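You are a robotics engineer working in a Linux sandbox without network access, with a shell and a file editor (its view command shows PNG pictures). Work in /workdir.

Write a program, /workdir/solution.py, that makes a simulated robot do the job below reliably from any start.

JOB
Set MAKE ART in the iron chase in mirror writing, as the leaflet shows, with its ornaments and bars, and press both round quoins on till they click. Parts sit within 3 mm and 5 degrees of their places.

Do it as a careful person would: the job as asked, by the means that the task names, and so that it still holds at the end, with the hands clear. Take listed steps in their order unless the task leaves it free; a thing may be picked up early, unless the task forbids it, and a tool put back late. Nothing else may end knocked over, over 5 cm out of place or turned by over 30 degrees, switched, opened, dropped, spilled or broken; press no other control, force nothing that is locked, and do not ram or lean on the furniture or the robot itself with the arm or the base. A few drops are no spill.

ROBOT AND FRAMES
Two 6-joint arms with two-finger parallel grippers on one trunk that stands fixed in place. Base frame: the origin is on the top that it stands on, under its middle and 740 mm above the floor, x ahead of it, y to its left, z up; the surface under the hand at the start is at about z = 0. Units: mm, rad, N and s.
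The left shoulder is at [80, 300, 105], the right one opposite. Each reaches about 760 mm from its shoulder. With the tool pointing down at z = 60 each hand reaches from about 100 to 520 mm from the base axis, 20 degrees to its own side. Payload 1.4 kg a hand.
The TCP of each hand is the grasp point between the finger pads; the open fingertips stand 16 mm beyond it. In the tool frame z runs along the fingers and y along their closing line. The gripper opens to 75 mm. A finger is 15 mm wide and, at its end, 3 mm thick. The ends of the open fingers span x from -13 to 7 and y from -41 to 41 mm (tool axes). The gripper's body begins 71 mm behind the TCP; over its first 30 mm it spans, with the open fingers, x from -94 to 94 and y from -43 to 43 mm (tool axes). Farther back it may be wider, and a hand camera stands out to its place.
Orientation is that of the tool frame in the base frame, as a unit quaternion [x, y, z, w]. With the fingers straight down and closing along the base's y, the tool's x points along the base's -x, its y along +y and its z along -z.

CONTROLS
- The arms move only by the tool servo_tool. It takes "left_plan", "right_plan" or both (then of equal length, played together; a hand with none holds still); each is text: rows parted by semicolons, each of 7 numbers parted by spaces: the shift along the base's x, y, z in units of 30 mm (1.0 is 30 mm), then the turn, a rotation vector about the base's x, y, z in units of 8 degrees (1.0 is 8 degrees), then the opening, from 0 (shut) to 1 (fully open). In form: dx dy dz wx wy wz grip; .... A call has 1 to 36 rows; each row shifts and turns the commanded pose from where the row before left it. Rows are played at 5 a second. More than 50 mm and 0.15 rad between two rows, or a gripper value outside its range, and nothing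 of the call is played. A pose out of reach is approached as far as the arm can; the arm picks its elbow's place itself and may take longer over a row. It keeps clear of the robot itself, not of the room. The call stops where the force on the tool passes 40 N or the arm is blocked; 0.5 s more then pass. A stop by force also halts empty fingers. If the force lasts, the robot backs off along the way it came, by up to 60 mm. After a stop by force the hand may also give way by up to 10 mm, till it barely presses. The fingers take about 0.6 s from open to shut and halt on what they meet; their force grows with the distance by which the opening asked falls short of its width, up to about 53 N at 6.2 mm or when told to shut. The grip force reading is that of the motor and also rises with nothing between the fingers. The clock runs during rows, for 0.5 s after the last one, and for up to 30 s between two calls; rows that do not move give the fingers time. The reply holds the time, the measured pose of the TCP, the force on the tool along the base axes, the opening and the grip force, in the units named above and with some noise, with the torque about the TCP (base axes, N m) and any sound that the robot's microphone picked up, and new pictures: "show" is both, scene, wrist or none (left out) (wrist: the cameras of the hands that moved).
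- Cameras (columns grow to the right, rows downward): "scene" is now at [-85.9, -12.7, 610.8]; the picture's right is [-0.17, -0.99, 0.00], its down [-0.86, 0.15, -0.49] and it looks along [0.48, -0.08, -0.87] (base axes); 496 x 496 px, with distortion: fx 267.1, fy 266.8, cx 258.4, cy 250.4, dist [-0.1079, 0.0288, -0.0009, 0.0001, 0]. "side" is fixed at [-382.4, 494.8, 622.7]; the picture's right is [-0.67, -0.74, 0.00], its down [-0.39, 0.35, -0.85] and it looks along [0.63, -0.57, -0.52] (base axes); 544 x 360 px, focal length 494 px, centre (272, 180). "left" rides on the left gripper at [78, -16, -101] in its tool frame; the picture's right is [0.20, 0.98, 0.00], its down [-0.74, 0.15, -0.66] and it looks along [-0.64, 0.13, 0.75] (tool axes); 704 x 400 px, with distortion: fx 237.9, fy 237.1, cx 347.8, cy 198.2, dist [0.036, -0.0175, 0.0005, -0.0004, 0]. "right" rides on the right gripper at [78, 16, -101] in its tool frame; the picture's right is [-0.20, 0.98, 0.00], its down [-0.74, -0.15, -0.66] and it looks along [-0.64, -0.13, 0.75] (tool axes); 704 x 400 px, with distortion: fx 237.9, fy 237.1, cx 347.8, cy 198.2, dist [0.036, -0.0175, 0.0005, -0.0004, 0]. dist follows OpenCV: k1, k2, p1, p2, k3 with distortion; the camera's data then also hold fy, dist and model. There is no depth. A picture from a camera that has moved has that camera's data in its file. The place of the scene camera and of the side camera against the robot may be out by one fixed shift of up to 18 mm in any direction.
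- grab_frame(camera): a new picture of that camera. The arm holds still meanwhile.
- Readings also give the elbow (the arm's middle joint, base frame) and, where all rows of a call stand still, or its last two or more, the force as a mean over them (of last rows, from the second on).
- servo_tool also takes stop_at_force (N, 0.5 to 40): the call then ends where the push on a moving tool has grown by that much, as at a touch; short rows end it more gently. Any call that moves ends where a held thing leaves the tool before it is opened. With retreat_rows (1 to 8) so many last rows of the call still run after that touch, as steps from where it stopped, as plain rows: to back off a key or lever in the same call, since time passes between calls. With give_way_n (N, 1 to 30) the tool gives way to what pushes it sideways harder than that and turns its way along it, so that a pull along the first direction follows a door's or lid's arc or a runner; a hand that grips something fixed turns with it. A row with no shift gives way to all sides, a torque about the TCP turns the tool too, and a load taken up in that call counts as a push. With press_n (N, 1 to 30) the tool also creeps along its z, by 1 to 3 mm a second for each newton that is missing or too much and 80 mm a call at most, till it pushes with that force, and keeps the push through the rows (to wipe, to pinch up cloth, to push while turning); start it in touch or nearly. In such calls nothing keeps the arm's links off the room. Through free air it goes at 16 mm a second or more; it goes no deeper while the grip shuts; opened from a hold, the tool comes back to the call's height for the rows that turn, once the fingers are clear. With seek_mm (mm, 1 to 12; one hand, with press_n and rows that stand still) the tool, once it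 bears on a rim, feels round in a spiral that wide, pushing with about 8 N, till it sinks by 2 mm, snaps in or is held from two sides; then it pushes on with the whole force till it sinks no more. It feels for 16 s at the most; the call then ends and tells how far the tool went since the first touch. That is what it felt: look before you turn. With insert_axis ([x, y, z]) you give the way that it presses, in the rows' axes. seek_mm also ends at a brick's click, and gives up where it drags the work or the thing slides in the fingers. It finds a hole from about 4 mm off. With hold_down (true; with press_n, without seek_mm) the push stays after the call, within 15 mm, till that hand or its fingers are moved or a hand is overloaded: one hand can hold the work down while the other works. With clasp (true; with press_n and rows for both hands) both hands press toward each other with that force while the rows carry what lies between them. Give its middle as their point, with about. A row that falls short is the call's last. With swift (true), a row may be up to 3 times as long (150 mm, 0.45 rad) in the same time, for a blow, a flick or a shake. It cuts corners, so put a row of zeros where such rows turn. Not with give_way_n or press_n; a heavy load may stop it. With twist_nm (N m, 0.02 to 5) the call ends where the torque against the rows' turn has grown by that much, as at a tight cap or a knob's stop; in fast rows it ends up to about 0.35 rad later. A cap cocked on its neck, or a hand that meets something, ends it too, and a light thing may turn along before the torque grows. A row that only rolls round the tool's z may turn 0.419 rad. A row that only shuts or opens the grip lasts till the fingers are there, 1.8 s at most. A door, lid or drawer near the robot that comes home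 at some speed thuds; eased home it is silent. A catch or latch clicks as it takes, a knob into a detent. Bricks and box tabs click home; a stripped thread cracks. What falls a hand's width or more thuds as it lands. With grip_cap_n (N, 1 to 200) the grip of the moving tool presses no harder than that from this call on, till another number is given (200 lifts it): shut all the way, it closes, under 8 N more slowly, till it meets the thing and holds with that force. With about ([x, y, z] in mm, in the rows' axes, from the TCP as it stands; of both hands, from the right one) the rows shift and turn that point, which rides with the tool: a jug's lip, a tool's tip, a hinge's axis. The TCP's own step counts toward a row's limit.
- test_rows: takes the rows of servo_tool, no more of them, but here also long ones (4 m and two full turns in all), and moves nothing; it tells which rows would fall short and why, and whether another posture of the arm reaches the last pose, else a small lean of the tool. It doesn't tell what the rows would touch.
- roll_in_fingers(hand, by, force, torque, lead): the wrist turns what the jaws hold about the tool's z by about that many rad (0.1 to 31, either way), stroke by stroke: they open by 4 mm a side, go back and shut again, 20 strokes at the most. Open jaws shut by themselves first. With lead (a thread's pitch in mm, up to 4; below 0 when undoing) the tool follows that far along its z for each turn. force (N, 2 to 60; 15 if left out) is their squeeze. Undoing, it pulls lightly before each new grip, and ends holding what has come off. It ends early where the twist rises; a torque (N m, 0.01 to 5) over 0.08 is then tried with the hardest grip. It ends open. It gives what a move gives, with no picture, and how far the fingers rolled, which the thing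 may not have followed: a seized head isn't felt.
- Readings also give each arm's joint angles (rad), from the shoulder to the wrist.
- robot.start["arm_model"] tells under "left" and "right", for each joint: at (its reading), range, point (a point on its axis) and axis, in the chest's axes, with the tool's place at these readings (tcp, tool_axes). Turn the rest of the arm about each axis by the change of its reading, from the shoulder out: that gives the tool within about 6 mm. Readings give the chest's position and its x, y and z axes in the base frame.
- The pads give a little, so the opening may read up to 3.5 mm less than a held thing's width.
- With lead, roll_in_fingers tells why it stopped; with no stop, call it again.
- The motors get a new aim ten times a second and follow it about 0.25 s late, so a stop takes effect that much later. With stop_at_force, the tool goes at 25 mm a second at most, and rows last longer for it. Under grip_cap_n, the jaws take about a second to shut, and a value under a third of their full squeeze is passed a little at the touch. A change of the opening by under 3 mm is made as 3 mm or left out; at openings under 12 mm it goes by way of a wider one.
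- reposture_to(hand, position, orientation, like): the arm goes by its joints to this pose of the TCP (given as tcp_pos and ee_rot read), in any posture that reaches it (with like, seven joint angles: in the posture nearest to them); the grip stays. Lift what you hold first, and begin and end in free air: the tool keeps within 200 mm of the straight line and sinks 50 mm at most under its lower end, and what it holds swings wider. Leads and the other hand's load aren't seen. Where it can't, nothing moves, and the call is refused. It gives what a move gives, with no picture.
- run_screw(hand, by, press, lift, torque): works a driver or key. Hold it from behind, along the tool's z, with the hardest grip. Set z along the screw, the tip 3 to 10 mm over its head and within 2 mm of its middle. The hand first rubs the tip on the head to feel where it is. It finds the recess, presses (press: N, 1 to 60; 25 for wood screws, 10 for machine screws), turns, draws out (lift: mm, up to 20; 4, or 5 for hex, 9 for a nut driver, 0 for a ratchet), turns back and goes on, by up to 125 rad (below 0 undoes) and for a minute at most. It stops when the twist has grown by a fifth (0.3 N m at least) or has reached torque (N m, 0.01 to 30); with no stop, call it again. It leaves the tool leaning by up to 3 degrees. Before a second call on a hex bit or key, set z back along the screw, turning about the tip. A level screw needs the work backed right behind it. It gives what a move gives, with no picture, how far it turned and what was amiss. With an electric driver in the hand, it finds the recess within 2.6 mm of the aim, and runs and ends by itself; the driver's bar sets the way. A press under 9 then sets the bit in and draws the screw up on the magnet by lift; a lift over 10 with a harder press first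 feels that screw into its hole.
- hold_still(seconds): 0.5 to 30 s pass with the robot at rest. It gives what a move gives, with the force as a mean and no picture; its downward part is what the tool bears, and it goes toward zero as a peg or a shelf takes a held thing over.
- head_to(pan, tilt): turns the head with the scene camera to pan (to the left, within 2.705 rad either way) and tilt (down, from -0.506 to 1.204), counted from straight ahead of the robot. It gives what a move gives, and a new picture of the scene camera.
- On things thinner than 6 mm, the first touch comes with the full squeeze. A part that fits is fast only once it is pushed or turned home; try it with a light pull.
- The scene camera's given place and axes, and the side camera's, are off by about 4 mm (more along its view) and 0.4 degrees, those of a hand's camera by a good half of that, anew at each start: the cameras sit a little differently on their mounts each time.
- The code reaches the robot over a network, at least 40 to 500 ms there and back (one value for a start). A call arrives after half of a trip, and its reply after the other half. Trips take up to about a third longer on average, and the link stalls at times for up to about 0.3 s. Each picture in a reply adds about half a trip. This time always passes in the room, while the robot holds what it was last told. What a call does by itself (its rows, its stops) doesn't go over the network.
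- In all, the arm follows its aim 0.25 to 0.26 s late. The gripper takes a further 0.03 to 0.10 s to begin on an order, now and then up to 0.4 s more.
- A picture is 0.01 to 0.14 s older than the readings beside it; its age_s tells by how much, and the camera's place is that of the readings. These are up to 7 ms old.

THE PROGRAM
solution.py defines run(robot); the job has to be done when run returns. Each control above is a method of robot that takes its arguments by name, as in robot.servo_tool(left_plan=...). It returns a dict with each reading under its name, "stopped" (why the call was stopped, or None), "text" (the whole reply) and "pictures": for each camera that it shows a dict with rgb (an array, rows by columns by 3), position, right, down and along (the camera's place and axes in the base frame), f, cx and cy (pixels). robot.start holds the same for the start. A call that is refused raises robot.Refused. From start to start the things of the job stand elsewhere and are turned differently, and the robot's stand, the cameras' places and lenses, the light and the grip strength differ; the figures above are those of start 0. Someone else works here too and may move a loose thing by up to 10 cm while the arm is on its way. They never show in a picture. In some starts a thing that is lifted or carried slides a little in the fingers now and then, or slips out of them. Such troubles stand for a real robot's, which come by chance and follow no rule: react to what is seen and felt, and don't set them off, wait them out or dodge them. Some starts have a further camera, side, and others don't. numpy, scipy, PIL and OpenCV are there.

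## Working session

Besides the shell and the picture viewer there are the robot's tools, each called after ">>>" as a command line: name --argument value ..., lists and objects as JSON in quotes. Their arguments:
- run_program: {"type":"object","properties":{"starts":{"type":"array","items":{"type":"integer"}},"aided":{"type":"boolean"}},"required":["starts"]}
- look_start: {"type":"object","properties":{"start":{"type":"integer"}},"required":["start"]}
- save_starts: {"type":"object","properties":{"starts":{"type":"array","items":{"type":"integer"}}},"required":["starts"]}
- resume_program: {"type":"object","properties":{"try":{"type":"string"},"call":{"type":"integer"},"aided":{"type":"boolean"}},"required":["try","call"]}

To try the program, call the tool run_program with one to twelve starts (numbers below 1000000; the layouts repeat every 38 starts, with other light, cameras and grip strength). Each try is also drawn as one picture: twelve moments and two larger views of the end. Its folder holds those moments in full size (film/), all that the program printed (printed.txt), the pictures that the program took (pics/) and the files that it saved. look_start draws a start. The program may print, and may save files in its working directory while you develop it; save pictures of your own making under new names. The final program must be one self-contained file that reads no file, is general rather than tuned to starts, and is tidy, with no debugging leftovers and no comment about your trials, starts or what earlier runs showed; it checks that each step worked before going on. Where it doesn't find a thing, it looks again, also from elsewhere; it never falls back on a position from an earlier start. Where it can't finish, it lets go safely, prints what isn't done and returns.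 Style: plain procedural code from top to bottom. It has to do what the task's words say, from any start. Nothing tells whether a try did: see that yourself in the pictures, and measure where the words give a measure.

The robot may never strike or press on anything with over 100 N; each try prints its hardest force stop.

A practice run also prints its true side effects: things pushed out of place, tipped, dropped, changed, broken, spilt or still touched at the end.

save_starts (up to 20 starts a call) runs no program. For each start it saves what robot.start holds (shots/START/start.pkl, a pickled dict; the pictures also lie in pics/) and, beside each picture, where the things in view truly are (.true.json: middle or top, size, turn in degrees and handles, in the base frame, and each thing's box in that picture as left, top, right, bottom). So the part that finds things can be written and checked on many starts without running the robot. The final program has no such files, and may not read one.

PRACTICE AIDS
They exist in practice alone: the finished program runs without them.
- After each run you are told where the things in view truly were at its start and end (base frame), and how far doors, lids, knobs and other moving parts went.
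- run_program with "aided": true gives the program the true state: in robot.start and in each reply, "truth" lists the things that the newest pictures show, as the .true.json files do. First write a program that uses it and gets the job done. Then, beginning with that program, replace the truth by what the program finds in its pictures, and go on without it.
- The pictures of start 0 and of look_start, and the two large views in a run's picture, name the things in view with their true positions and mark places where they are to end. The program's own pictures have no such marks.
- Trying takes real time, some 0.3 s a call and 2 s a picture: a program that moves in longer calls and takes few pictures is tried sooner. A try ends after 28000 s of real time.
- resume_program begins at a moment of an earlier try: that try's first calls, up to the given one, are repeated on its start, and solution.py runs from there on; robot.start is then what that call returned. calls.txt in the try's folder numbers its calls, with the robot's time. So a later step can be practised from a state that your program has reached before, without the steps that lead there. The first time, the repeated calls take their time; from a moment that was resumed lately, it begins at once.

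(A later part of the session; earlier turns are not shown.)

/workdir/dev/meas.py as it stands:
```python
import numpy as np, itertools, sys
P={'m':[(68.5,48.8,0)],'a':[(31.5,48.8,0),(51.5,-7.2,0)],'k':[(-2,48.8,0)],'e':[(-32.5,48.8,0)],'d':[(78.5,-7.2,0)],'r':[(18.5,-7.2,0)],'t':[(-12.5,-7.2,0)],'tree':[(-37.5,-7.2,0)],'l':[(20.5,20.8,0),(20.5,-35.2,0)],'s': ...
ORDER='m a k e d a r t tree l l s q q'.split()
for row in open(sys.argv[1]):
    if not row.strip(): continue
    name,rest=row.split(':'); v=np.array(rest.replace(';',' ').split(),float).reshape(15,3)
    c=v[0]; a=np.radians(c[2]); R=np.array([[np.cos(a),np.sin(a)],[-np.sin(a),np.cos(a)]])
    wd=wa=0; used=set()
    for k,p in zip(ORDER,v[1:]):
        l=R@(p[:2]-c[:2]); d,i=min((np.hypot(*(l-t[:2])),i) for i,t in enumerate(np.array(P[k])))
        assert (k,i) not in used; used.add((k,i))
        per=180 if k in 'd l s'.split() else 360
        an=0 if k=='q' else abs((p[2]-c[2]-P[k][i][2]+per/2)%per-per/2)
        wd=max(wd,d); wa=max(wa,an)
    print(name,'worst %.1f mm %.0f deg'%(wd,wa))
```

View /tmp/v4047.png

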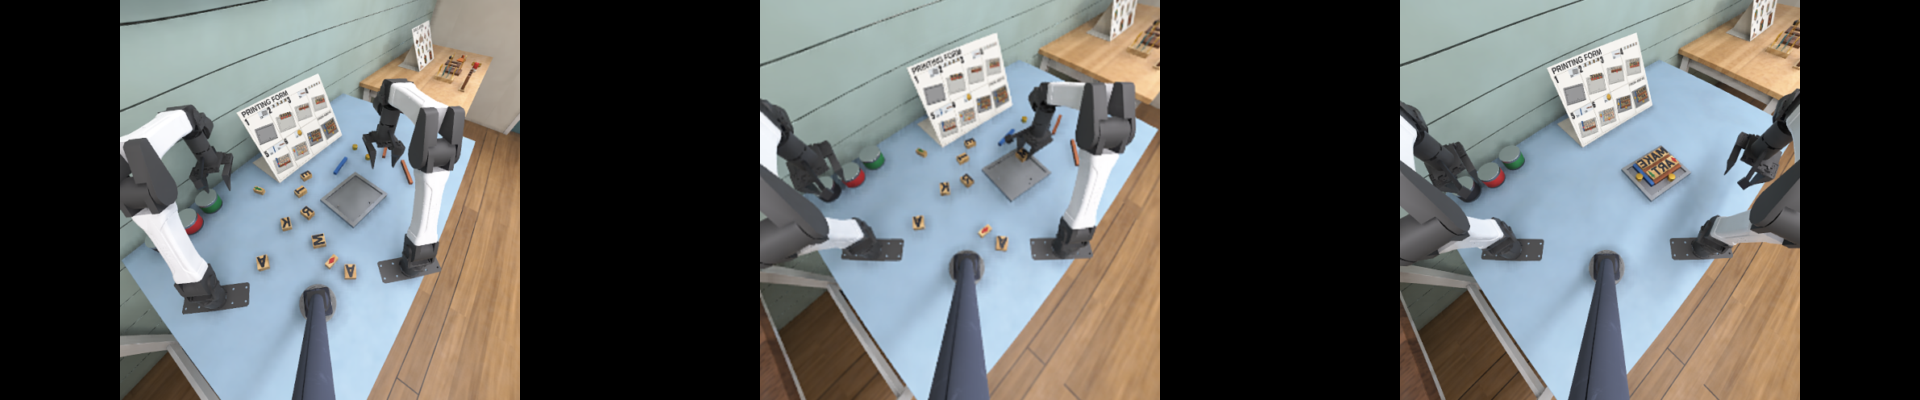

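View /workdir/runs/066_start4045/film.png

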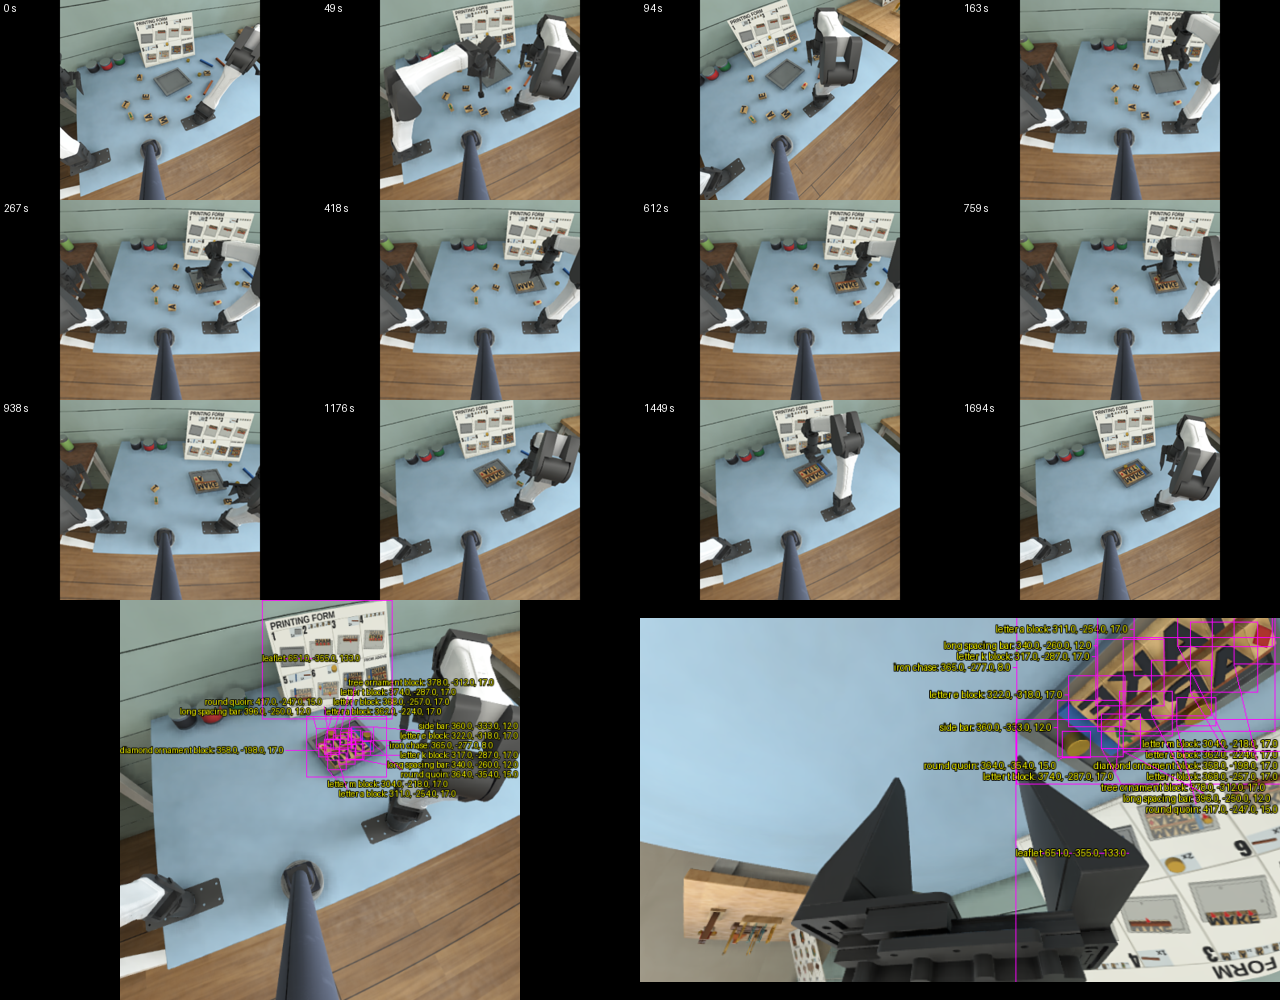

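>>> run_program --starts '[4010,4028,4029,4030,4031,4032,4033,4034,4035,4036,4037,4038]'

```text
start 4010: the simulator could not run this start; take another

start 4028: the program ran to its end; ended at 1713 s after 846 calls; force stops 0; side effects: none; picture: runs/067_start4028/film.png
truly, at the start (base frame, mm): iron chase middle [298.0, -64.0, 8.0], turned -91.0 degrees; letter m block middle [335.0, 153.0, 12.0], turned -42.0 degrees; letter a block middle [251.0, 150.0, 12.0], turned -35.0 degrees; letter k block middle [465.0, 21.0, 12.0], turned -44.0 degrees; letter e block middle [109.0, 126.0, 12.0], turned -25.0 degrees; diamond ornament block middle [522.0, 230.0, 12.0], turned -71.0 degrees; letter a block middle [167.0, 201.0, 12.0], turned -27.0 degrees; letter r block middle [154.0, -262.0, 12.0], turned -179.0 degrees; letter t block middle [242.0, 275.0, 12.0], turned 150.0 degrees; tree ornament block middle [106.0, -111.0, 12.0], turned 153.0 degrees; long spacing bar middle [216.0, -293.0, 7.0], turned -89.0 degrees; long spacing bar middle [238.0, -444.0, 7.0], turned -18.0 degrees; side bar middle [306.0, -255.0, 7.0], turned -41.0 degrees; round quoin middle [349.0, -362.0, 10.0], turned 40.0 degrees; round quoin middle [431.0, -172.0, 10.0], turned 85.0 degrees; ink tin middle [634.0, 370.0, 28.0], turned 0.0 degrees
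truly, at the end (base frame, mm): iron chase middle [298.0, -64.0, 8.0], turned -91.0 degrees; letter m block middle [345.0, -134.0, 17.0], turned -91.0 degrees; letter a block middle [346.0, -97.0, 17.0], turned -91.0 degrees; letter k block middle [347.0, -64.0, 17.0], turned -91.0 degrees; letter e block middle [347.0, -33.0, 17.0], turned -91.0 degrees; diamond ornament block middle [289.0, -143.0, 17.0], turned -91.0 degrees; letter a block middle [290.0, -116.0, 17.0], turned -91.0 degrees; letter r block middle [290.0, -83.0, 17.0], turned -91.0 degrees; letter t block middle [291.0, -52.0, 17.0], turned -91.0 degrees; tree ornament block middle [291.0, -28.0, 17.0], turned -91.0 degrees; long spacing bar middle [262.0, -84.0, 12.0], turned -91.0 degrees; long spacing bar middle [318.0, -85.0, 12.0], turned 89.0 degrees; side bar middle [313.0, -10.0, 12.0], turned -2.0 degrees; round quoin middle [313.0, 11.0, 15.0], turned 42.0 degrees; round quoin middle [241.0, -84.0, 15.0], turned 7.0 degrees; ink tin middle [634.0, 370.0, 28.0], turned 0.0 degrees
The form is set and both quoins have clicked.

start 4029: the program ran to its end; ended at 1294 s after 812 calls; force stops 0; side effects: none; picture: runs/067_start4029/film.png
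truly, at the start (base frame, mm): iron chase middle [323.0, 288.0, 8.0], turned 89.0 degrees; letter m block middle [355.0, 531.0, 12.0], turned -114.0 degrees; letter a block middle [421.0, 672.0, 12.0], turned -171.0 degrees; letter k block middle [163.0, 510.0, 12.0], turned -175.0 degrees; letter e block middle [276.0, 587.0, 12.0], turned 7.0 degrees; letter a block middle [394.0, 436.0, 12.0], turned -175.0 degrees; letter r block middle [190.0, 334.0, 12.0], turned 120.0 degrees; letter t block middle [304.0, 470.0, 12.0], turned 104.0 degrees; tree ornament block middle [439.0, 527.0, 12.0], turned 153.0 degrees; long spacing bar middle [399.0, -37.0, 7.0], turned 136.0 degrees; long spacing bar middle [196.0, 108.0, 7.0], turned -79.0 degrees; side bar middle [387.0, 93.0, 7.0], turned -102.0 degrees; round quoin middle [174.0, 257.0, 10.0], turned 129.0 degrees; round quoin middle [85.0, -45.0, 10.0], turned 158.0 degrees
truly, at the end (base frame, mm): iron chase middle [323.0, 288.0, 8.0], turned 89.0 degrees; letter m block middle [275.0, 358.0, 17.0], turned 89.0 degrees; letter a block middle [331.0, 340.0, 17.0], turned 89.0 degrees; letter k block middle [274.0, 287.0, 17.0], turned 89.0 degrees; letter e block middle [274.0, 257.0, 17.0], turned 89.0 degrees; diamond ornament block middle [331.0, 367.0, 17.0], turned 89.0 degrees; letter a block middle [275.0, 321.0, 17.0], turned 89.0 degrees; letter r block middle [330.0, 307.0, 17.0], turned 89.0 degrees; letter t block middle [330.0, 276.0, 17.0], turned 89.0 degrees; tree ornament block middle [330.0, 251.0, 17.0], turned 89.0 degrees; long spacing bar middle [358.0, 308.0, 12.0], turned 89.0 degrees; long spacing bar middle [302.0, 309.0, 12.0], turned -91.0 degrees; side bar middle [308.0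, 234.0, 12.0], turned -1.0 degrees; round quoin middle [380.0, 307.0, 15.0], turned 115.0 degrees; round quoin middle [308.0, 213.0, 15.0], turned 56.0 degrees; leaflet middle [586.0, 294.0, 133.0], turned -90.0 degrees
The form is set and both quoins have clicked.

start 4030: the program ran to its end; ended at 1613 s after 867 calls; force stops 0; side effects: none; picture: runs/067_start4030/film.png
truly, at the start (base frame, mm): iron chase middle [349.0, -40.0, 8.0], turned -90.0 degrees; letter m block middle [392.0, 131.0, 12.0], turned 113.0 degrees; letter a block middle [171.0, 225.0, 12.0], turned -74.0 degrees; letter k block middle [465.0, 167.0, 12.0], turned 22.0 degrees; letter e block middle [301.0, 362.0, 12.0], turned 144.0 degrees; diamond ornament block middle [503.0, 69.0, 12.0], turned -51.0 degrees; letter a block middle [394.0, 298.0, 12.0], turned 57.0 degrees; letter r block middle [194.0, 291.0, 12.0], turned -172.0 degrees; letter t block middle [250.0, 159.0, 12.0], turned -135.0 degrees; tree ornament block middle [202.0, 73.0, 12.0], turned 163.0 degrees; long spacing bar middle [357.0, -242.0, 7.0], turned 37.0 degrees; long spacing bar middle [148.0, -4.0, 7.0], turned -27.0 degrees; side bar middle [435.0, -359.0, 7.0], turned 86.0 degrees; round quoin middle [489.0, -108.0, 10.0], turned 102.0 degrees; round quoin middle [327.0, -420.0, 10.0], turned -53.0 degrees; ink tin middle [699.0, 320.0, 28.0], turned 0.0 degrees
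truly, at the end (base frame, mm): iron chase middle [349.0, -40.0, 8.0], turned -90.0 degrees; letter m block middle [398.0, -109.0, 17.0], turned -90.0 degrees; letter a block middle [342.0, -92.0, 17.0], turned -90.0 degrees; letter k block middle [398.0, -38.0, 17.0], turned -90.0 degrees; letter e block middle [398.0, -7.0, 17.0], turned -90.0 degrees; diamond ornament block middle [342.0, -119.0, 17.0], turned -90.0 degrees; letter a block middle [398.0, -72.0, 17.0], turned -90.0 degrees; letter r block middle [342.0, -59.0, 17.0], turned -90.0 degrees; letter t block middle [342.0, -28.0, 17.0], turned -90.0 degrees; tree ornament block middle [342.0, -3.0, 17.0], turned -90.0 degrees; long spacing bar middle [370.0, -61.0, 12.0], turned 90.0 degrees; long spacing bar middle [314.0, -61.0, 12.0], turned 90.0 degrees; side bar middle [364.0, 14.0, 12.0], turned 0.0 degrees; round quoin middle [292.0, -60.0, 15.0], turned 24.0 degrees; round quoin middle [363.0, 35.0, 15.0], turned 129.0 degrees
The form is set and both quoins have clicked.

start 4031: the program ran to its end; ended at 1427 s after 877 calls; force stops 0; side effects: none; picture: runs/067_start4031/film.png
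truly, at the start (base frame, mm): iron chase middle [313.0, 120.0, 8.0], turned -6.0 degrees; letter m block middle [133.0, 421.0, 12.0], turned 54.0 degrees; letter a block middle [322.0, 306.0, 12.0], turned 92.0 degrees; letter k block middle [389.0, 465.0, 12.0], turned 143.0 degrees; letter e block middle [487.0, 182.0, 12.0], turned -19.0 degrees; diamond ornament block middle [150.0, 329.0, 12.0], turned 103.0 degrees; letter a block middle [530.0, 404.0, 12.0], turned 66.0 degrees; letter r block middle [93.0, 112.0, 12.0], turned -9.0 degrees; letter t block middle [314.0, 485.0, 12.0], turned -51.0 degrees; tree ornament block middle [477.0, 20.0, 12.0], turned 25.0 degrees; long spacing bar middle [138.0, -153.0, 7.0], turned -107.0 degrees; long spacing bar middle [416.0, -290.0, 7.0], turned 154.0 degrees; side bar middle [291.0, -71.0, 7.0], turned -163.0 degrees; round quoin middle [450.0, -125.0, 10.0], turned 109.0 degrees; round quoin middle [471.0, -56.0, 10.0], turned 78.0 degrees; leaflet middle [647.0, 65.0, 133.0], turned -91.0 degrees
truly, at the end (base frame, mm): iron chase middle [313.0, 120.0, 8.0], turned -6.0 degrees; letter m block middle [386.0, 161.0, 17.0], turned -6.0 degrees; letter a block middle [349.0, 165.0, 17.0], turned -6.0 degrees; letter k block middle [316.0, 169.0, 17.0], turned -6.0 degrees; letter e block middle [286.0, 172.0, 17.0], turned -6.0 degrees; diamond ornament block middle [390.0, 104.0, 17.0], turned 174.0 degrees; letter a block middle [364.0, 107.0, 17.0], turned -6.0 degrees; letter r block middle [331.0, 111.0, 17.0], turned -6.0 degrees; letter t block middle [300.0, 114.0, 17.0], turned -6.0 degrees; tree ornament block middle [275.0, 117.0, 17.0], turned -6.0 degrees; long spacing bar middle [335.0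, 138.0, 12.0], turned -6.0 degrees; long spacing bar middle [330.0, 83.0, 12.0], turned 174.0 degrees; side bar middle [260.0, 140.0, 12.0], turned -96.0 degrees; round quoin middle [239.0, 141.0, 15.0], turned 5.0 degrees; round quoin middle [327.0, 61.0, 15.0], turned 132.0 degrees
The form is set and both quoins have clicked.

start 4032: the program ran to its end; ended at 1680 s after 954 calls; force stops 0; side effects: none; picture: runs/067_start4032/film.png
truly, at the start (base frame, mm): iron chase middle [364.0, 12.0, 8.0], turned 146.0 degrees; letter m block middle [558.0, 315.0, 12.0], turned 114.0 degrees; letter a block middle [421.0, 445.0, 12.0], turned -90.0 degrees; letter k block middle [388.0, 205.0, 12.0], turned -35.0 degrees; letter e block middle [293.0, 225.0, 12.0], turned -112.0 degrees; diamond ornament block middle [384.0, 300.0, 12.0], turned -10.0 degrees; letter a block middle [596.0, 248.0, 12.0], turned -116.0 degrees; letter r block middle [259.0, 384.0, 12.0], turned -63.0 degrees; letter t block middle [640.0, 437.0, 12.0], turned 144.0 degrees; tree ornament block middle [531.0, 445.0, 12.0], turned -114.0 degrees; long spacing bar middle [99.0, -52.0, 7.0], turned -120.0 degrees; long spacing bar middle [175.0, -78.0, 7.0], turned 34.0 degrees; side bar middle [234.0, 152.0, 7.0], turned -57.0 degrees; round quoin middle [191.0, 80.0, 10.0], turned -66.0 degrees; round quoin middle [197.0, -221.0, 10.0], turned 65.0 degrees; leaflet middle [484.0, -220.0, 133.0], turned -134.0 degrees
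truly, at the end (base frame, mm): iron chase middle [364.0, 12.0, 8.0], turned 146.0 degrees; letter m block middle [280.0, 10.0, 17.0], turned 146.0 degrees; letter a block middle [310.0, -11.0, 17.0], turned 146.0 degrees; letter k block middle [338.0, -29.0, 17.0], turned 146.0 degrees; letter e block middle [364.0, -46.0, 17.0], turned 146.0 degrees; diamond ornament block middle [303.0, 62.0, 17.0], turned -34.0 degrees; letter a block middle [325.0, 47.0, 17.0], turned 146.0 degrees; letter r block middle [352.0, 29.0, 17.0], turned 146.0 degrees; letter t block middle [378.0, 12.0, 17.0], turned 146.0 degrees; tree ornament block middle [399.0, -2.0, 17.0], turned 146.0 degrees; long spacing bar middle [335.0, 6.0, 12.0], turned -34.0 degrees; long spacing bar middle [367.0, 53.0, 12.0], turned 146.0 degrees; side bar middle [401.0, -31.0, 12.0], turned -125.0 degrees; round quoin middle [419.0, -42.0, 15.0], turned 106.0 degrees; round quoin middle [379.0, 70.0, 15.0], turned 19.0 degrees; leaflet middle [484.0, -220.0, 133.0], turned -134.0 degrees
Trying again: the quoin slipped out of the fingers
Trying again: the quoin slipped out of the fingers
Trying again: the quoin was righted and has to be read anew
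The form is set and both quoins have clicked.

start 4033: the program ran to its end; ended at 1407 s after 912 calls; force stops 0; side effects: none; picture: runs/067_start4033/film.png
truly, at the start (base frame, mm): iron chase middle [303.0, 223.0, 8.0], turned -94.0 degrees; letter m block middle [402.0, 375.0, 12.0], turned 114.0 degrees; letter a block middle [362.0, 488.0, 12.0], turned 54.0 degrees; letter k block middle [239.0, 408.0, 12.0], turned 127.0 degrees; letter e block middle [444.0, 235.0, 12.0], turned -110.0 degrees; diamond ornament block middle [181.0, 474.0, 12.0], turned -32.0 degrees; letter a block middle [454.0, 535.0, 12.0], turned -34.0 degrees; letter r block middle [331.0, 639.0, 12.0], turned -144.0 degrees; letter t block middle [165.0, 378.0, 12.0], turned -41.0 degrees; tree ornament block middle [172.0, 249.0, 12.0], turned -63.0 degrees; long spacing bar middle [318.0, -24.0, 7.0], turned 160.0 degrees; long spacing bar middle [105.0, -30.0, 7.0], turned -126.0 degrees; side bar middle [89.0, 120.0, 7.0], turned -36.0 degrees; round quoin middle [279.0, 75.0, 10.0], turned 12.0 degrees; round quoin middle [329.0, -166.0, 10.0], turned 78.0 degrees; ink tin middle [634.0, 670.0, 28.0], turned 0.0 degrees
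truly, at the end (base frame, mm): iron chase middle [303.0, 223.0, 8.0], turned -94.0 degrees; letter m block middle [347.0, 151.0, 17.0], turned -94.0 degrees; letter a block middle [350.0, 187.0, 17.0], turned -94.0 degrees; letter k block middle [352.0, 221.0, 17.0], turned -94.0 degrees; letter e block middle [355.0, 251.0, 17.0], turned -94.0 degrees; diamond ornament block middle [290.0, 145.0, 17.0], turned 86.0 degrees; letter a block middle [292.0, 171.0, 17.0], turned -94.0 degrees; letter r block middle [295.0, 204.0, 17.0], turned -94.0 degrees; letter t block middle [297.0, 235.0, 17.0], turned -94.0 degrees; tree ornament block middle [299.0, 260.0, 17.0], turned -95.0 degrees; long spacing bar middle [267.0, 206.0, 12.0], turned 86.0 degrees; long spacing bar middle [323.0, 201.0, 12.0], turned 86.0 degrees; side bar middle [322.0, 276.0, 12.0], turned -5.0 degrees; round quoin middle [323.0, 297.0, 15.0], turned -50.0 degrees; round quoin middle [245.0, 207.0, 15.0], turned 35.0 degrees; leaflet middle [595.0, 221.0, 133.0], turned -94.0 degrees
Trying again: lost sight of the quoin
The form is set and both quoins have clicked.

start 4034: the program ran to its end; ended at 1764 s after 949 calls; force stops 0; side effects: none; picture: runs/067_start4034/film.png
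truly, at the start (base frame, mm): iron chase middle [357.0, -173.0, 8.0], turned -92.0 degrees; letter m block middle [350.0, 16.0, 12.0], turned 87.0 degrees; letter a block middle [331.0, 145.0, 12.0], turned 55.0 degrees; letter k block middle [254.0, 83.0, 12.0], turned -145.0 degrees; letter e block middle [453.0, 209.0, 12.0], turned -47.0 degrees; diamond ornament block middle [375.0, 309.0, 12.0], turned 98.0 degrees; letter a block middle [177.0, 135.0, 12.0], turned 162.0 degrees; letter r block middle [530.0, 79.0, 12.0], turned 8.0 degrees; letter t block middle [182.0, 229.0, 12.0], turned 80.0 degrees; tree ornament block middle [468.0, 23.0, 12.0], turned 156.0 degrees; long spacing bar middle [501.0, -159.0, 7.0], turned 86.0 degrees; long spacing bar middle [381.0, -434.0, 7.0], turned 70.0 degrees; side bar middle [178.0, -193.0, 7.0], turned 44.0 degrees; round quoin middle [193.0, -456.0, 10.0], turned -78.0 degrees; round quoin middle [285.0, -437.0, 10.0], turned 109.0 degrees; leaflet middle [642.0, -189.0, 133.0], turned -94.0 degrees
truly, at the end (base frame, mm): iron chase middle [357.0, -173.0, 8.0], turned -92.0 degrees; letter m block middle [403.0, -244.0, 17.0], turned -92.0 degrees; letter a block middle [347.0, -225.0, 17.0], turned -92.0 degrees; letter k block middle [406.0, -173.0, 17.0], turned -92.0 degrees; letter e block middle [407.0, -143.0, 17.0], turned -92.0 degrees; diamond ornament block middle [346.0, -252.0, 17.0], turned -92.0 degrees; letter a block middle [404.0, -207.0, 17.0], turned -92.0 degrees; letter r block middle [349.0, -192.0, 17.0], turned -92.0 degrees; letter t block middle [350.0, -161.0, 17.0], turned -92.0 degrees; tree ornament block middle [351.0, -136.0, 17.0], turned -92.0 degrees; long spacing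 bar middle [320.0, -192.0, 12.0], turned 88.0 degrees; long spacing bar middle [377.0, -195.0, 12.0], turned 88.0 degrees; side bar middle [373.0, -119.0, 12.0], turned 178.0 degrees; round quoin middle [374.0, -98.0, 15.0], turned 42.0 degrees; round quoin middle [299.0, -191.0, 15.0], turned -140.0 degrees
Trying again: lost sight of the diamond
Trying again: the diamond lies the other way round
Trying again: the diamond was misread
The form is set and both quoins have clicked.

start 4035: the program ran to its end; ended at 1719 s after 885 calls; force stops 0; side effects: none; picture: runs/067_start4035/film.png
truly, at the start (base frame, mm): iron chase middle [361.0, -129.0, 8.0], turned -97.0 degrees; letter m block middle [299.0, 51.0, 12.0], turned 162.0 degrees; letter a block middle [331.0, 192.0, 12.0], turned -72.0 degrees; letter k block middle [457.0, 81.0, 12.0], turned -64.0 degrees; letter e block middle [233.0, 231.0, 12.0], turned 68.0 degrees; diamond ornament block middle [545.0, 83.0, 12.0], turned -21.0 degrees; letter a block middle [422.0, 235.0, 12.0], turned -174.0 degrees; letter r block middle [331.0, -310.0, 12.0], turned -93.0 degrees; letter t block middle [593.0, 220.0, 12.0], turned 38.0 degrees; tree ornament block middle [217.0, 66.0, 12.0], turned -102.0 degrees; long spacing bar middle [471.0, -333.0, 7.0], turned -80.0 degrees; long spacing bar middle [380.0, -476.0, 7.0], turned -49.0 degrees; side bar middle [253.0, -333.0, 7.0], turned 108.0 degrees; round quoin middle [201.0, -192.0, 10.0], turned -72.0 degrees; round quoin middle [418.0, -310.0, 10.0], turned -142.0 degrees; leaflet middle [634.0, -194.0, 133.0], turned -88.0 degrees
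truly, at the end (base frame, mm): iron chase middle [361.0, -129.0, 8.0], turned -97.0 degrees; letter m block middle [401.0, -203.0, 17.0], turned -97.0 degrees; letter a block middle [406.0, -166.0, 17.0], turned -97.0 degrees; letter k block middle [410.0, -133.0, 17.0], turned -97.0 degrees; letter e block middle [414.0, -102.0, 17.0], turned -97.0 degrees; diamond ornament block middle [344.0, -206.0, 17.0], turned -97.0 degrees; letter a block middle [348.0, -180.0, 17.0], turned -97.0 degrees; letter r block middle [352.0, -147.0, 17.0], turned -97.0 degrees; letter t block middle [356.0, -116.0, 17.0], turned -97.0 degrees; tree ornament block middle [359.0, -91.0, 17.0], turned -97.0 degrees; long spacing bar middle [379.0, -152.0, 12.0], turned -97.0 degrees; long spacing bar middle [324.0, -145.0, 12.0], turned 83.0 degrees; side bar middle [382.0, -76.0, 12.0], turned 173.0 degrees; round quoin middle [384.0, -55.0, 15.0], turned -113.0 degrees; round quoin middle [302.0, -142.0, 15.0], turned 136.0 degrees
The form is set and both quoins have clicked.

start 4036: the program ran to its end; ended at 1759 s after 963 calls; force stops 0; side effects: none; picture: runs/067_start4036/film.png
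truly, at the start (base frame, mm): iron chase middle [349.0, -140.0, 8.0], turned -90.0 degrees; letter m block middle [227.0, 9.0, 12.0], turned -155.0 degrees; letter a block middle [89.0, 140.0, 12.0], turned -33.0 degrees; letter k block middle [484.0, 233.0, 12.0], turned -88.0 degrees; letter e block middle [411.0, 137.0, 12.0], turned 102.0 degrees; diamond ornament block middle [476.0, 132.0, 12.0], turned -101.0 degrees; letter a block middle [99.0, 52.0, 12.0], turned -55.0 degrees; letter r block middle [316.0, 43.0, 12.0], turned 31.0 degrees; letter t block middle [406.0, 47.0, 12.0], turned -104.0 degrees; tree ornament block middle [271.0, 115.0, 12.0], turned 115.0 degrees; long spacing bar middle [137.0, -152.0, 7.0], turned -21.0 degrees; long spacing bar middle [481.0, -368.0, 7.0], turned 102.0 degrees; side bar middle [409.0, -344.0, 7.0], turned -86.0 degrees; round quoin middle [262.0, -273.0, 10.0], turned 88.0 degrees; round quoin middle [176.0, -316.0, 10.0], turned -177.0 degrees; ink tin middle [684.0, 320.0, 28.0], turned 0.0 degrees
truly, at the end (base frame, mm): iron chase middle [431.0, -122.0, 8.0], turned -89.0 degrees; letter m block middle [481.0, -190.0, 17.0], turned -89.0 degrees; letter a block middle [480.0, -153.0, 17.0], turned -89.0 degrees; letter k block middle [480.0, -120.0, 17.0], turned -89.0 degrees; letter e block middle [479.0, -89.0, 17.0], turned -89.0 degrees; diamond ornament block middle [425.0, -201.0, 17.0], turned 91.0 degrees; letter a block middle [425.0, -175.0, 17.0], turned -89.0 degrees; letter r block middle [424.0, -142.0, 17.0], turned -89.0 degrees; letter t block middle [423.0, -110.0, 17.0], turned -89.0 degrees; tree ornament block middle [423.0, -85.0, 17.0], turned -89.0 degrees; long spacing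 bar middle [452.0, -143.0, 12.0], turned 91.0 degrees; long spacing bar middle [396.0, -143.0, 12.0], turned -89.0 degrees; side bar middle [444.0, -68.0, 12.0], turned -179.0 degrees; round quoin middle [443.0, -46.0, 15.0], turned 88.0 degrees; round quoin middle [374.0, -144.0, 15.0], turned -138.0 degrees
The form is set and both quoins have clicked.

start 4037: the program ran to its end; ended at 1443 s after 771 calls; force stops 0; side effects: none; picture: runs/067_start4037/film.png
truly, at the start (base frame, mm): iron chase middle [349.0, -40.0, 8.0], turned -90.0 degrees; letter m block middle [194.0, 56.0, 12.0], turned -72.0 degrees; letter a block middle [361.0, 284.0, 12.0], turned -24.0 degrees; letter k block middle [475.0, 172.0, 12.0], turned 21.0 degrees; letter e block middle [543.0, 282.0, 12.0], turned 10.0 degrees; diamond ornament block middle [322.0, 377.0, 12.0], turned 79.0 degrees; letter a block middle [310.0, 150.0, 12.0], turned -32.0 degrees; letter r block middle [271.0, 249.0, 12.0], turned -128.0 degrees; letter t block middle [184.0, 379.0, 12.0], turned -76.0 degrees; tree ornament block middle [204.0, -39.0, 12.0], turned 27.0 degrees; long spacing bar middle [374.0, -302.0, 7.0], turned 61.0 degrees; long spacing bar middle [289.0, -300.0, 7.0], turned -88.0 degrees; side bar middle [249.0, -247.0, 7.0], turned -82.0 degrees; round quoin middle [474.0, -49.0, 10.0], turned -132.0 degrees; round quoin middle [462.0, -201.0, 10.0], turned -101.0 degrees; ink tin middle [699.0, 320.0, 28.0], turned 0.0 degrees
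truly, at the end (base frame, mm): iron chase middle [349.0, -40.0, 8.0], turned -90.0 degrees; letter m block middle [398.0, -109.0, 17.0], turned -90.0 degrees; letter a block middle [342.0, -92.0, 17.0], turned -90.0 degrees; letter k block middle [398.0, -38.0, 17.0], turned -90.0 degrees; letter e block middle [398.0, -8.0, 17.0], turned -90.0 degrees; diamond ornament block middle [342.0, -119.0, 17.0], turned -90.0 degrees; letter a block middle [398.0, -72.0, 17.0], turned -90.0 degrees; letter r block middle [342.0, -59.0, 17.0], turned -90.0 degrees; letter t block middle [342.0, -28.0, 17.0], turned -90.0 degrees; tree ornament block middle [342.0, -3.0, 17.0], turned -90.0 degrees; long spacing bar middle [370.0, -61.0, 12.0], turned 90.0 degrees; long spacing bar middle [314.0, -61.0, 12.0], turned 90.0 degrees; side bar middle [364.0, 14.0, 12.0], turned 180.0 degrees; round quoin middle [292.0, -60.0, 15.0], turned -165.0 degrees; round quoin middle [363.0, 35.0, 15.0], turned -96.0 degrees
The form is set and both quoins have clicked.

start 4038: the program ran to its end; ended at 1834 s after 900 calls; force stops 0; side effects: none; picture: runs/067_start4038/film.png
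truly, at the start (base frame, mm): iron chase middle [403.0, -132.0, 8.0], turned -81.0 degrees; letter m block middle [274.0, 257.0, 12.0], turned 58.0 degrees; letter a block middle [423.0, 60.0, 12.0], turned 121.0 degrees; letter k block middle [258.0, 179.0, 12.0], turned 154.0 degrees; letter e block middle [304.0, 69.0, 12.0], turned 23.0 degrees; diamond ornament block middle [147.0, -63.0, 12.0], turned 67.0 degrees; letter a block middle [261.0, -47.0, 12.0], turned -126.0 degrees; letter r block middle [230.0, -260.0, 12.0], turned 83.0 degrees; letter t block middle [345.0, 139.0, 12.0], turned 108.0 degrees; tree ornament block middle [480.0, 164.0, 12.0], turned -43.0 degrees; long spacing bar middle [305.0, -486.0, 7.0], turned -65.0 degrees; long spacing bar middle [427.0, -328.0, 7.0], turned -33.0 degrees; side bar middle [128.0, -159.0, 7.0], turned 88.0 degrees; round quoin middle [205.0, -103.0, 10.0], turned -94.0 degrees; round quoin middle [407.0, -437.0, 10.0], turned -96.0 degrees; leaflet middle [625.0, -177.0, 133.0], turned -91.0 degrees
truly, at the end (base frame, mm): iron chase middle [403.0, -132.0, 8.0], turned -81.0 degrees; letter m block middle [462.0, -192.0, 17.0], turned -81.0 degrees; letter a block middle [404.0, -185.0, 17.0], turned -81.0 degrees; letter k block middle [451.0, -123.0, 17.0], turned -81.0 degrees; letter e block middle [446.0, -92.0, 17.0], turned -81.0 degrees; diamond ornament block middle [409.0, -211.0, 17.0], turned -81.0 degrees; letter a block middle [456.0, -156.0, 17.0], turned -81.0 degrees; letter r block middle [399.0, -152.0, 17.0], turned -81.0 degrees; letter t block middle [394.0, -121.0, 17.0], turned -81.0 degrees; tree ornament block middle [390.0, -96.0, 17.0], turned -81.0 degrees; long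 spacing bar middle [372.0, -158.0, 12.0], turned 99.0 degrees; long spacing bar middle [427.0, -149.0, 12.0], turned -81.0 degrees; side bar middle [409.0, -76.0, 12.0], turned -171.0 degrees; round quoin middle [350.0, -161.0, 15.0], turned -40.0 degrees; round quoin middle [405.0, -55.0, 15.0], turned 112.0 degrees
The form is set and both quoins have clicked.
```

```bash
cd /workdir; cat > /tmp/m067.txt <<'E'
4028: 298 -64 -91; 345 -134 -91; 346 -97 -91; 347 -64 -91; 347 -33 -91; 289 -143 -91; 290 -116 -91; 290 -83 -91; 291 -52 -91; 291 -28 -91; 262 -84 -91; 318 -85 89; 313 -10 -2; 313 11 0; 241 -84 0
4029: 323 288 89; 275 358 89; 331 340 89; 274 287 89; 274 257 89; 331 367 89; 275 321 89; 330 307 89; 330 276 89; 330 251 89; 358 308 89; 302 309 -91; 308 234 -1; 380 307 0; 308 213 0
4030: 349 -40 -90; 398 -109 -90; 342 -92 -90; 398 -38 -90; 398 -7 -90; 342 -119 -90; 398 -72 -90; 342 -59 -90; 342 -28 -90; 342 -3 -90; 370 -61 90; 314 -61 90; 364 14 0; 292 -60 0; 363 35 0
4031: 313 120 -6; 386 161 -6; 349 165 -6; 316 169 -6; 286 172 -6; 390 104 174; 364 107 -6; 331 111 -6; 300 114 -6; 275 117 -6; 335 138 -6; 330 83 174; 260 140 -96; 239 141 0; 327 61 0
4032: 364 12 146; 280 10 146; 310 -11 146; 338 -29 146; 364 -46 146; 303 62 -34; 325 47 146; 352 29 146; 378 12 146; 399 -2 146; 335 6 -34; 367 53 146; 401 -31 -125; 419 -42 0; 379 70 0
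4033: 303 223 -94; 347 151 -94; 350 187 -94; 352 221 -94; 355 251 -94; 290 145 86; 292 171 -94; 295 204 -94; 297 235 -94; 299 260 -95; 267 206 86; 323 201 86; 322 276 -5; 323 297 0; 245 207 0
4034: 357 -173 -92; 403 -244 -92; 347 -225 -92; 406 -173 -92; 407 -143 -92; 346 -252 -92; 404 -207 -92; 349 -192 -92; 350 -161 -92; 351 -136 -92; 320 -192 88; 377 -195 88; 373 -119 178; 374 -98 0; 299 -191 0
4035: 361 -129 -97; 401 -203 -97; 406 -166 -97; 410 -133 -97; 414 -102 -97; 344 -206 -97; 348 -180 -97; 352 -147 -97; 356 -116 -97; 359 -91 -97; 379 -152 -97; 324 -145 83; 382 -76 173; 384 -55 0; 302 -142 0
4036: 431 -122 -89; 481 -190 -89; 480 -153 -89; 480 -120 -89; 479 -89 -89; 425 -201 91; 425 -175 -89; 424 -142 -89; 423 -110 -89; 423 -85 -89; 452 -143 91; 396 -143 -89; 444 -68 -179; 443 -46 0; 374 -144 0
4037: 349 -40 -90; 398 -109 -90; 342 -92 -90; 398 -38 -90; 398 -8 -90; 342 -119 -90; 398 -72 -90; 342 -59 -90; 342 -28 -90; 342 -3 -90; 370 -61 90; 314 -61 90; 364 14 180; 292 -60 0; 363 35 0
4038: 403 -132 -81; 462 -192 -81; 404 -185 -81; 451 -123 -81; 446 -92 -81; 409 -211 -81; 456 -156 -81; 399 -152 -81; 394 -121 -81; 390 -96 -81; 372 -158 99; 427 -149 -81; 409 -76 -171; 350 -161 0; 405 -55 0
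E
python3 dev/meas.py /tmp/m067.txt; ls runs | grep -E "4010|4048"; ls runs/*4010 runs/*4048 2>&1 | head
```

```text
4028 worst 1.7 mm 1 deg
4029 worst 0.9 mm 0 deg
4030 worst 0.5 mm 0 deg
4031 worst 1.1 mm 0 deg
4032 worst 1.1 mm 1 deg
4033 worst 1.5 mm 1 deg
4034 worst 1.3 mm 0 deg
4035 worst 0.9 mm 0 deg
4036 worst 1.4 mm 0 deg
4037 worst 0.5 mm 0 deg
4038 worst 1.0 mm 0 deg
ls: cannot access 'runs/*4010': No such file or directory
ls: cannot access 'runs/*4048': No such file or directory
```

View /workdir/runs/067_start4036/film.png

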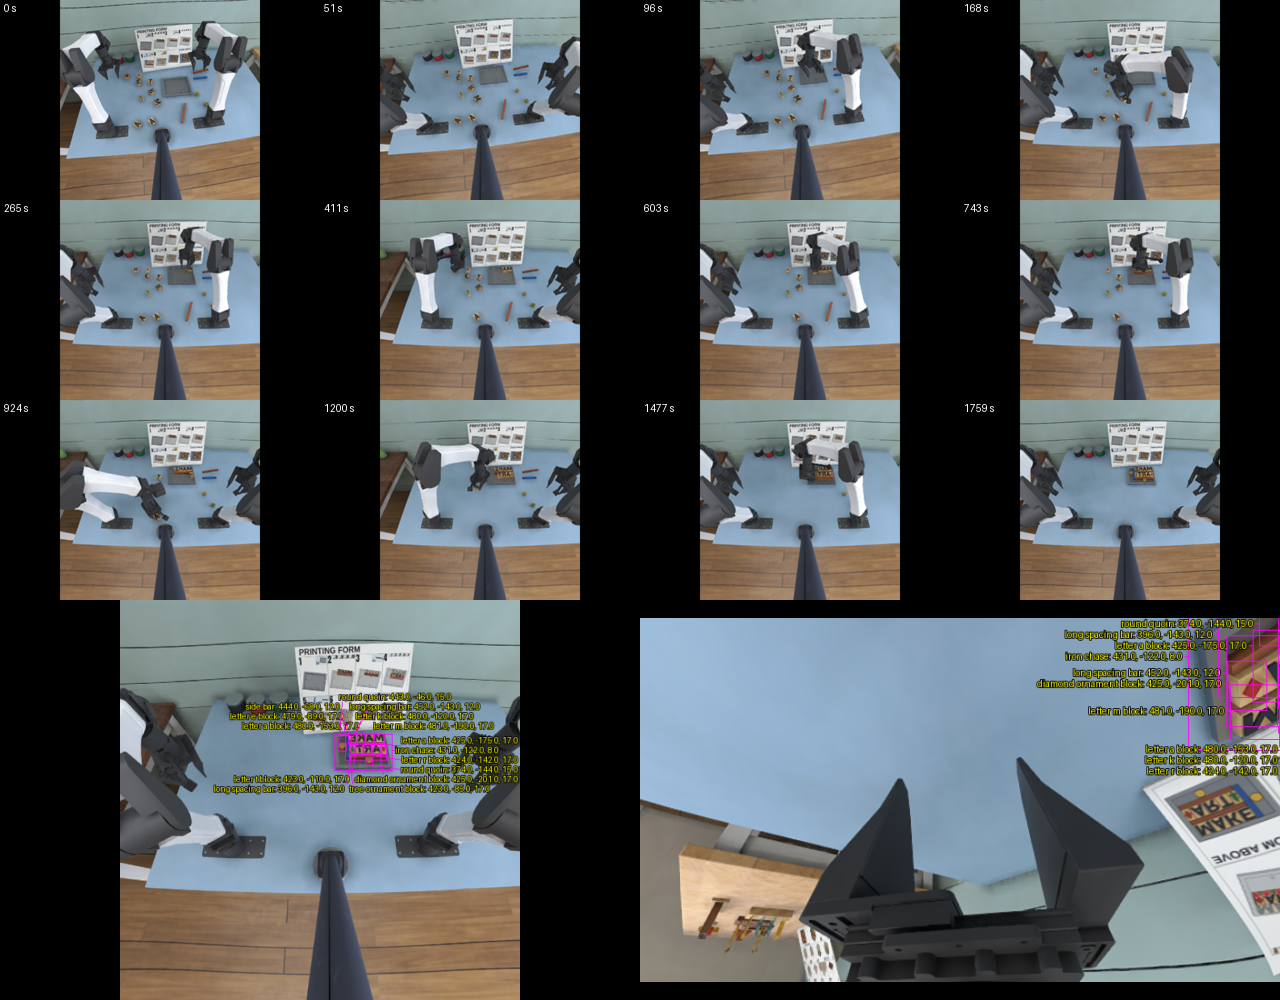

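View /workdir/runs/067_start4032/film.png

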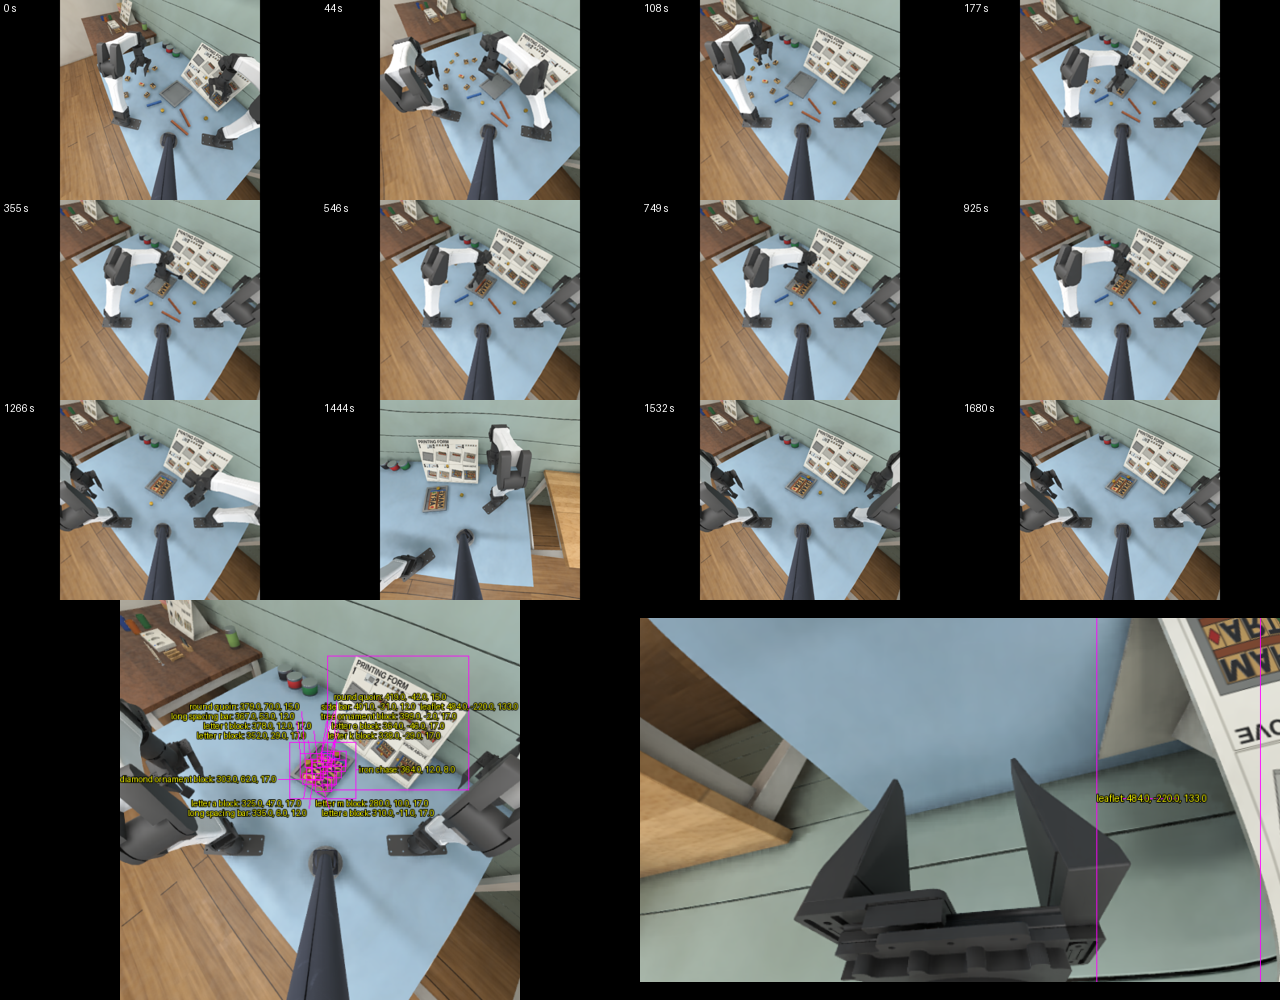

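>>> look_start --start 4010

```text
start 4010: the simulator could not run this start; take another
```

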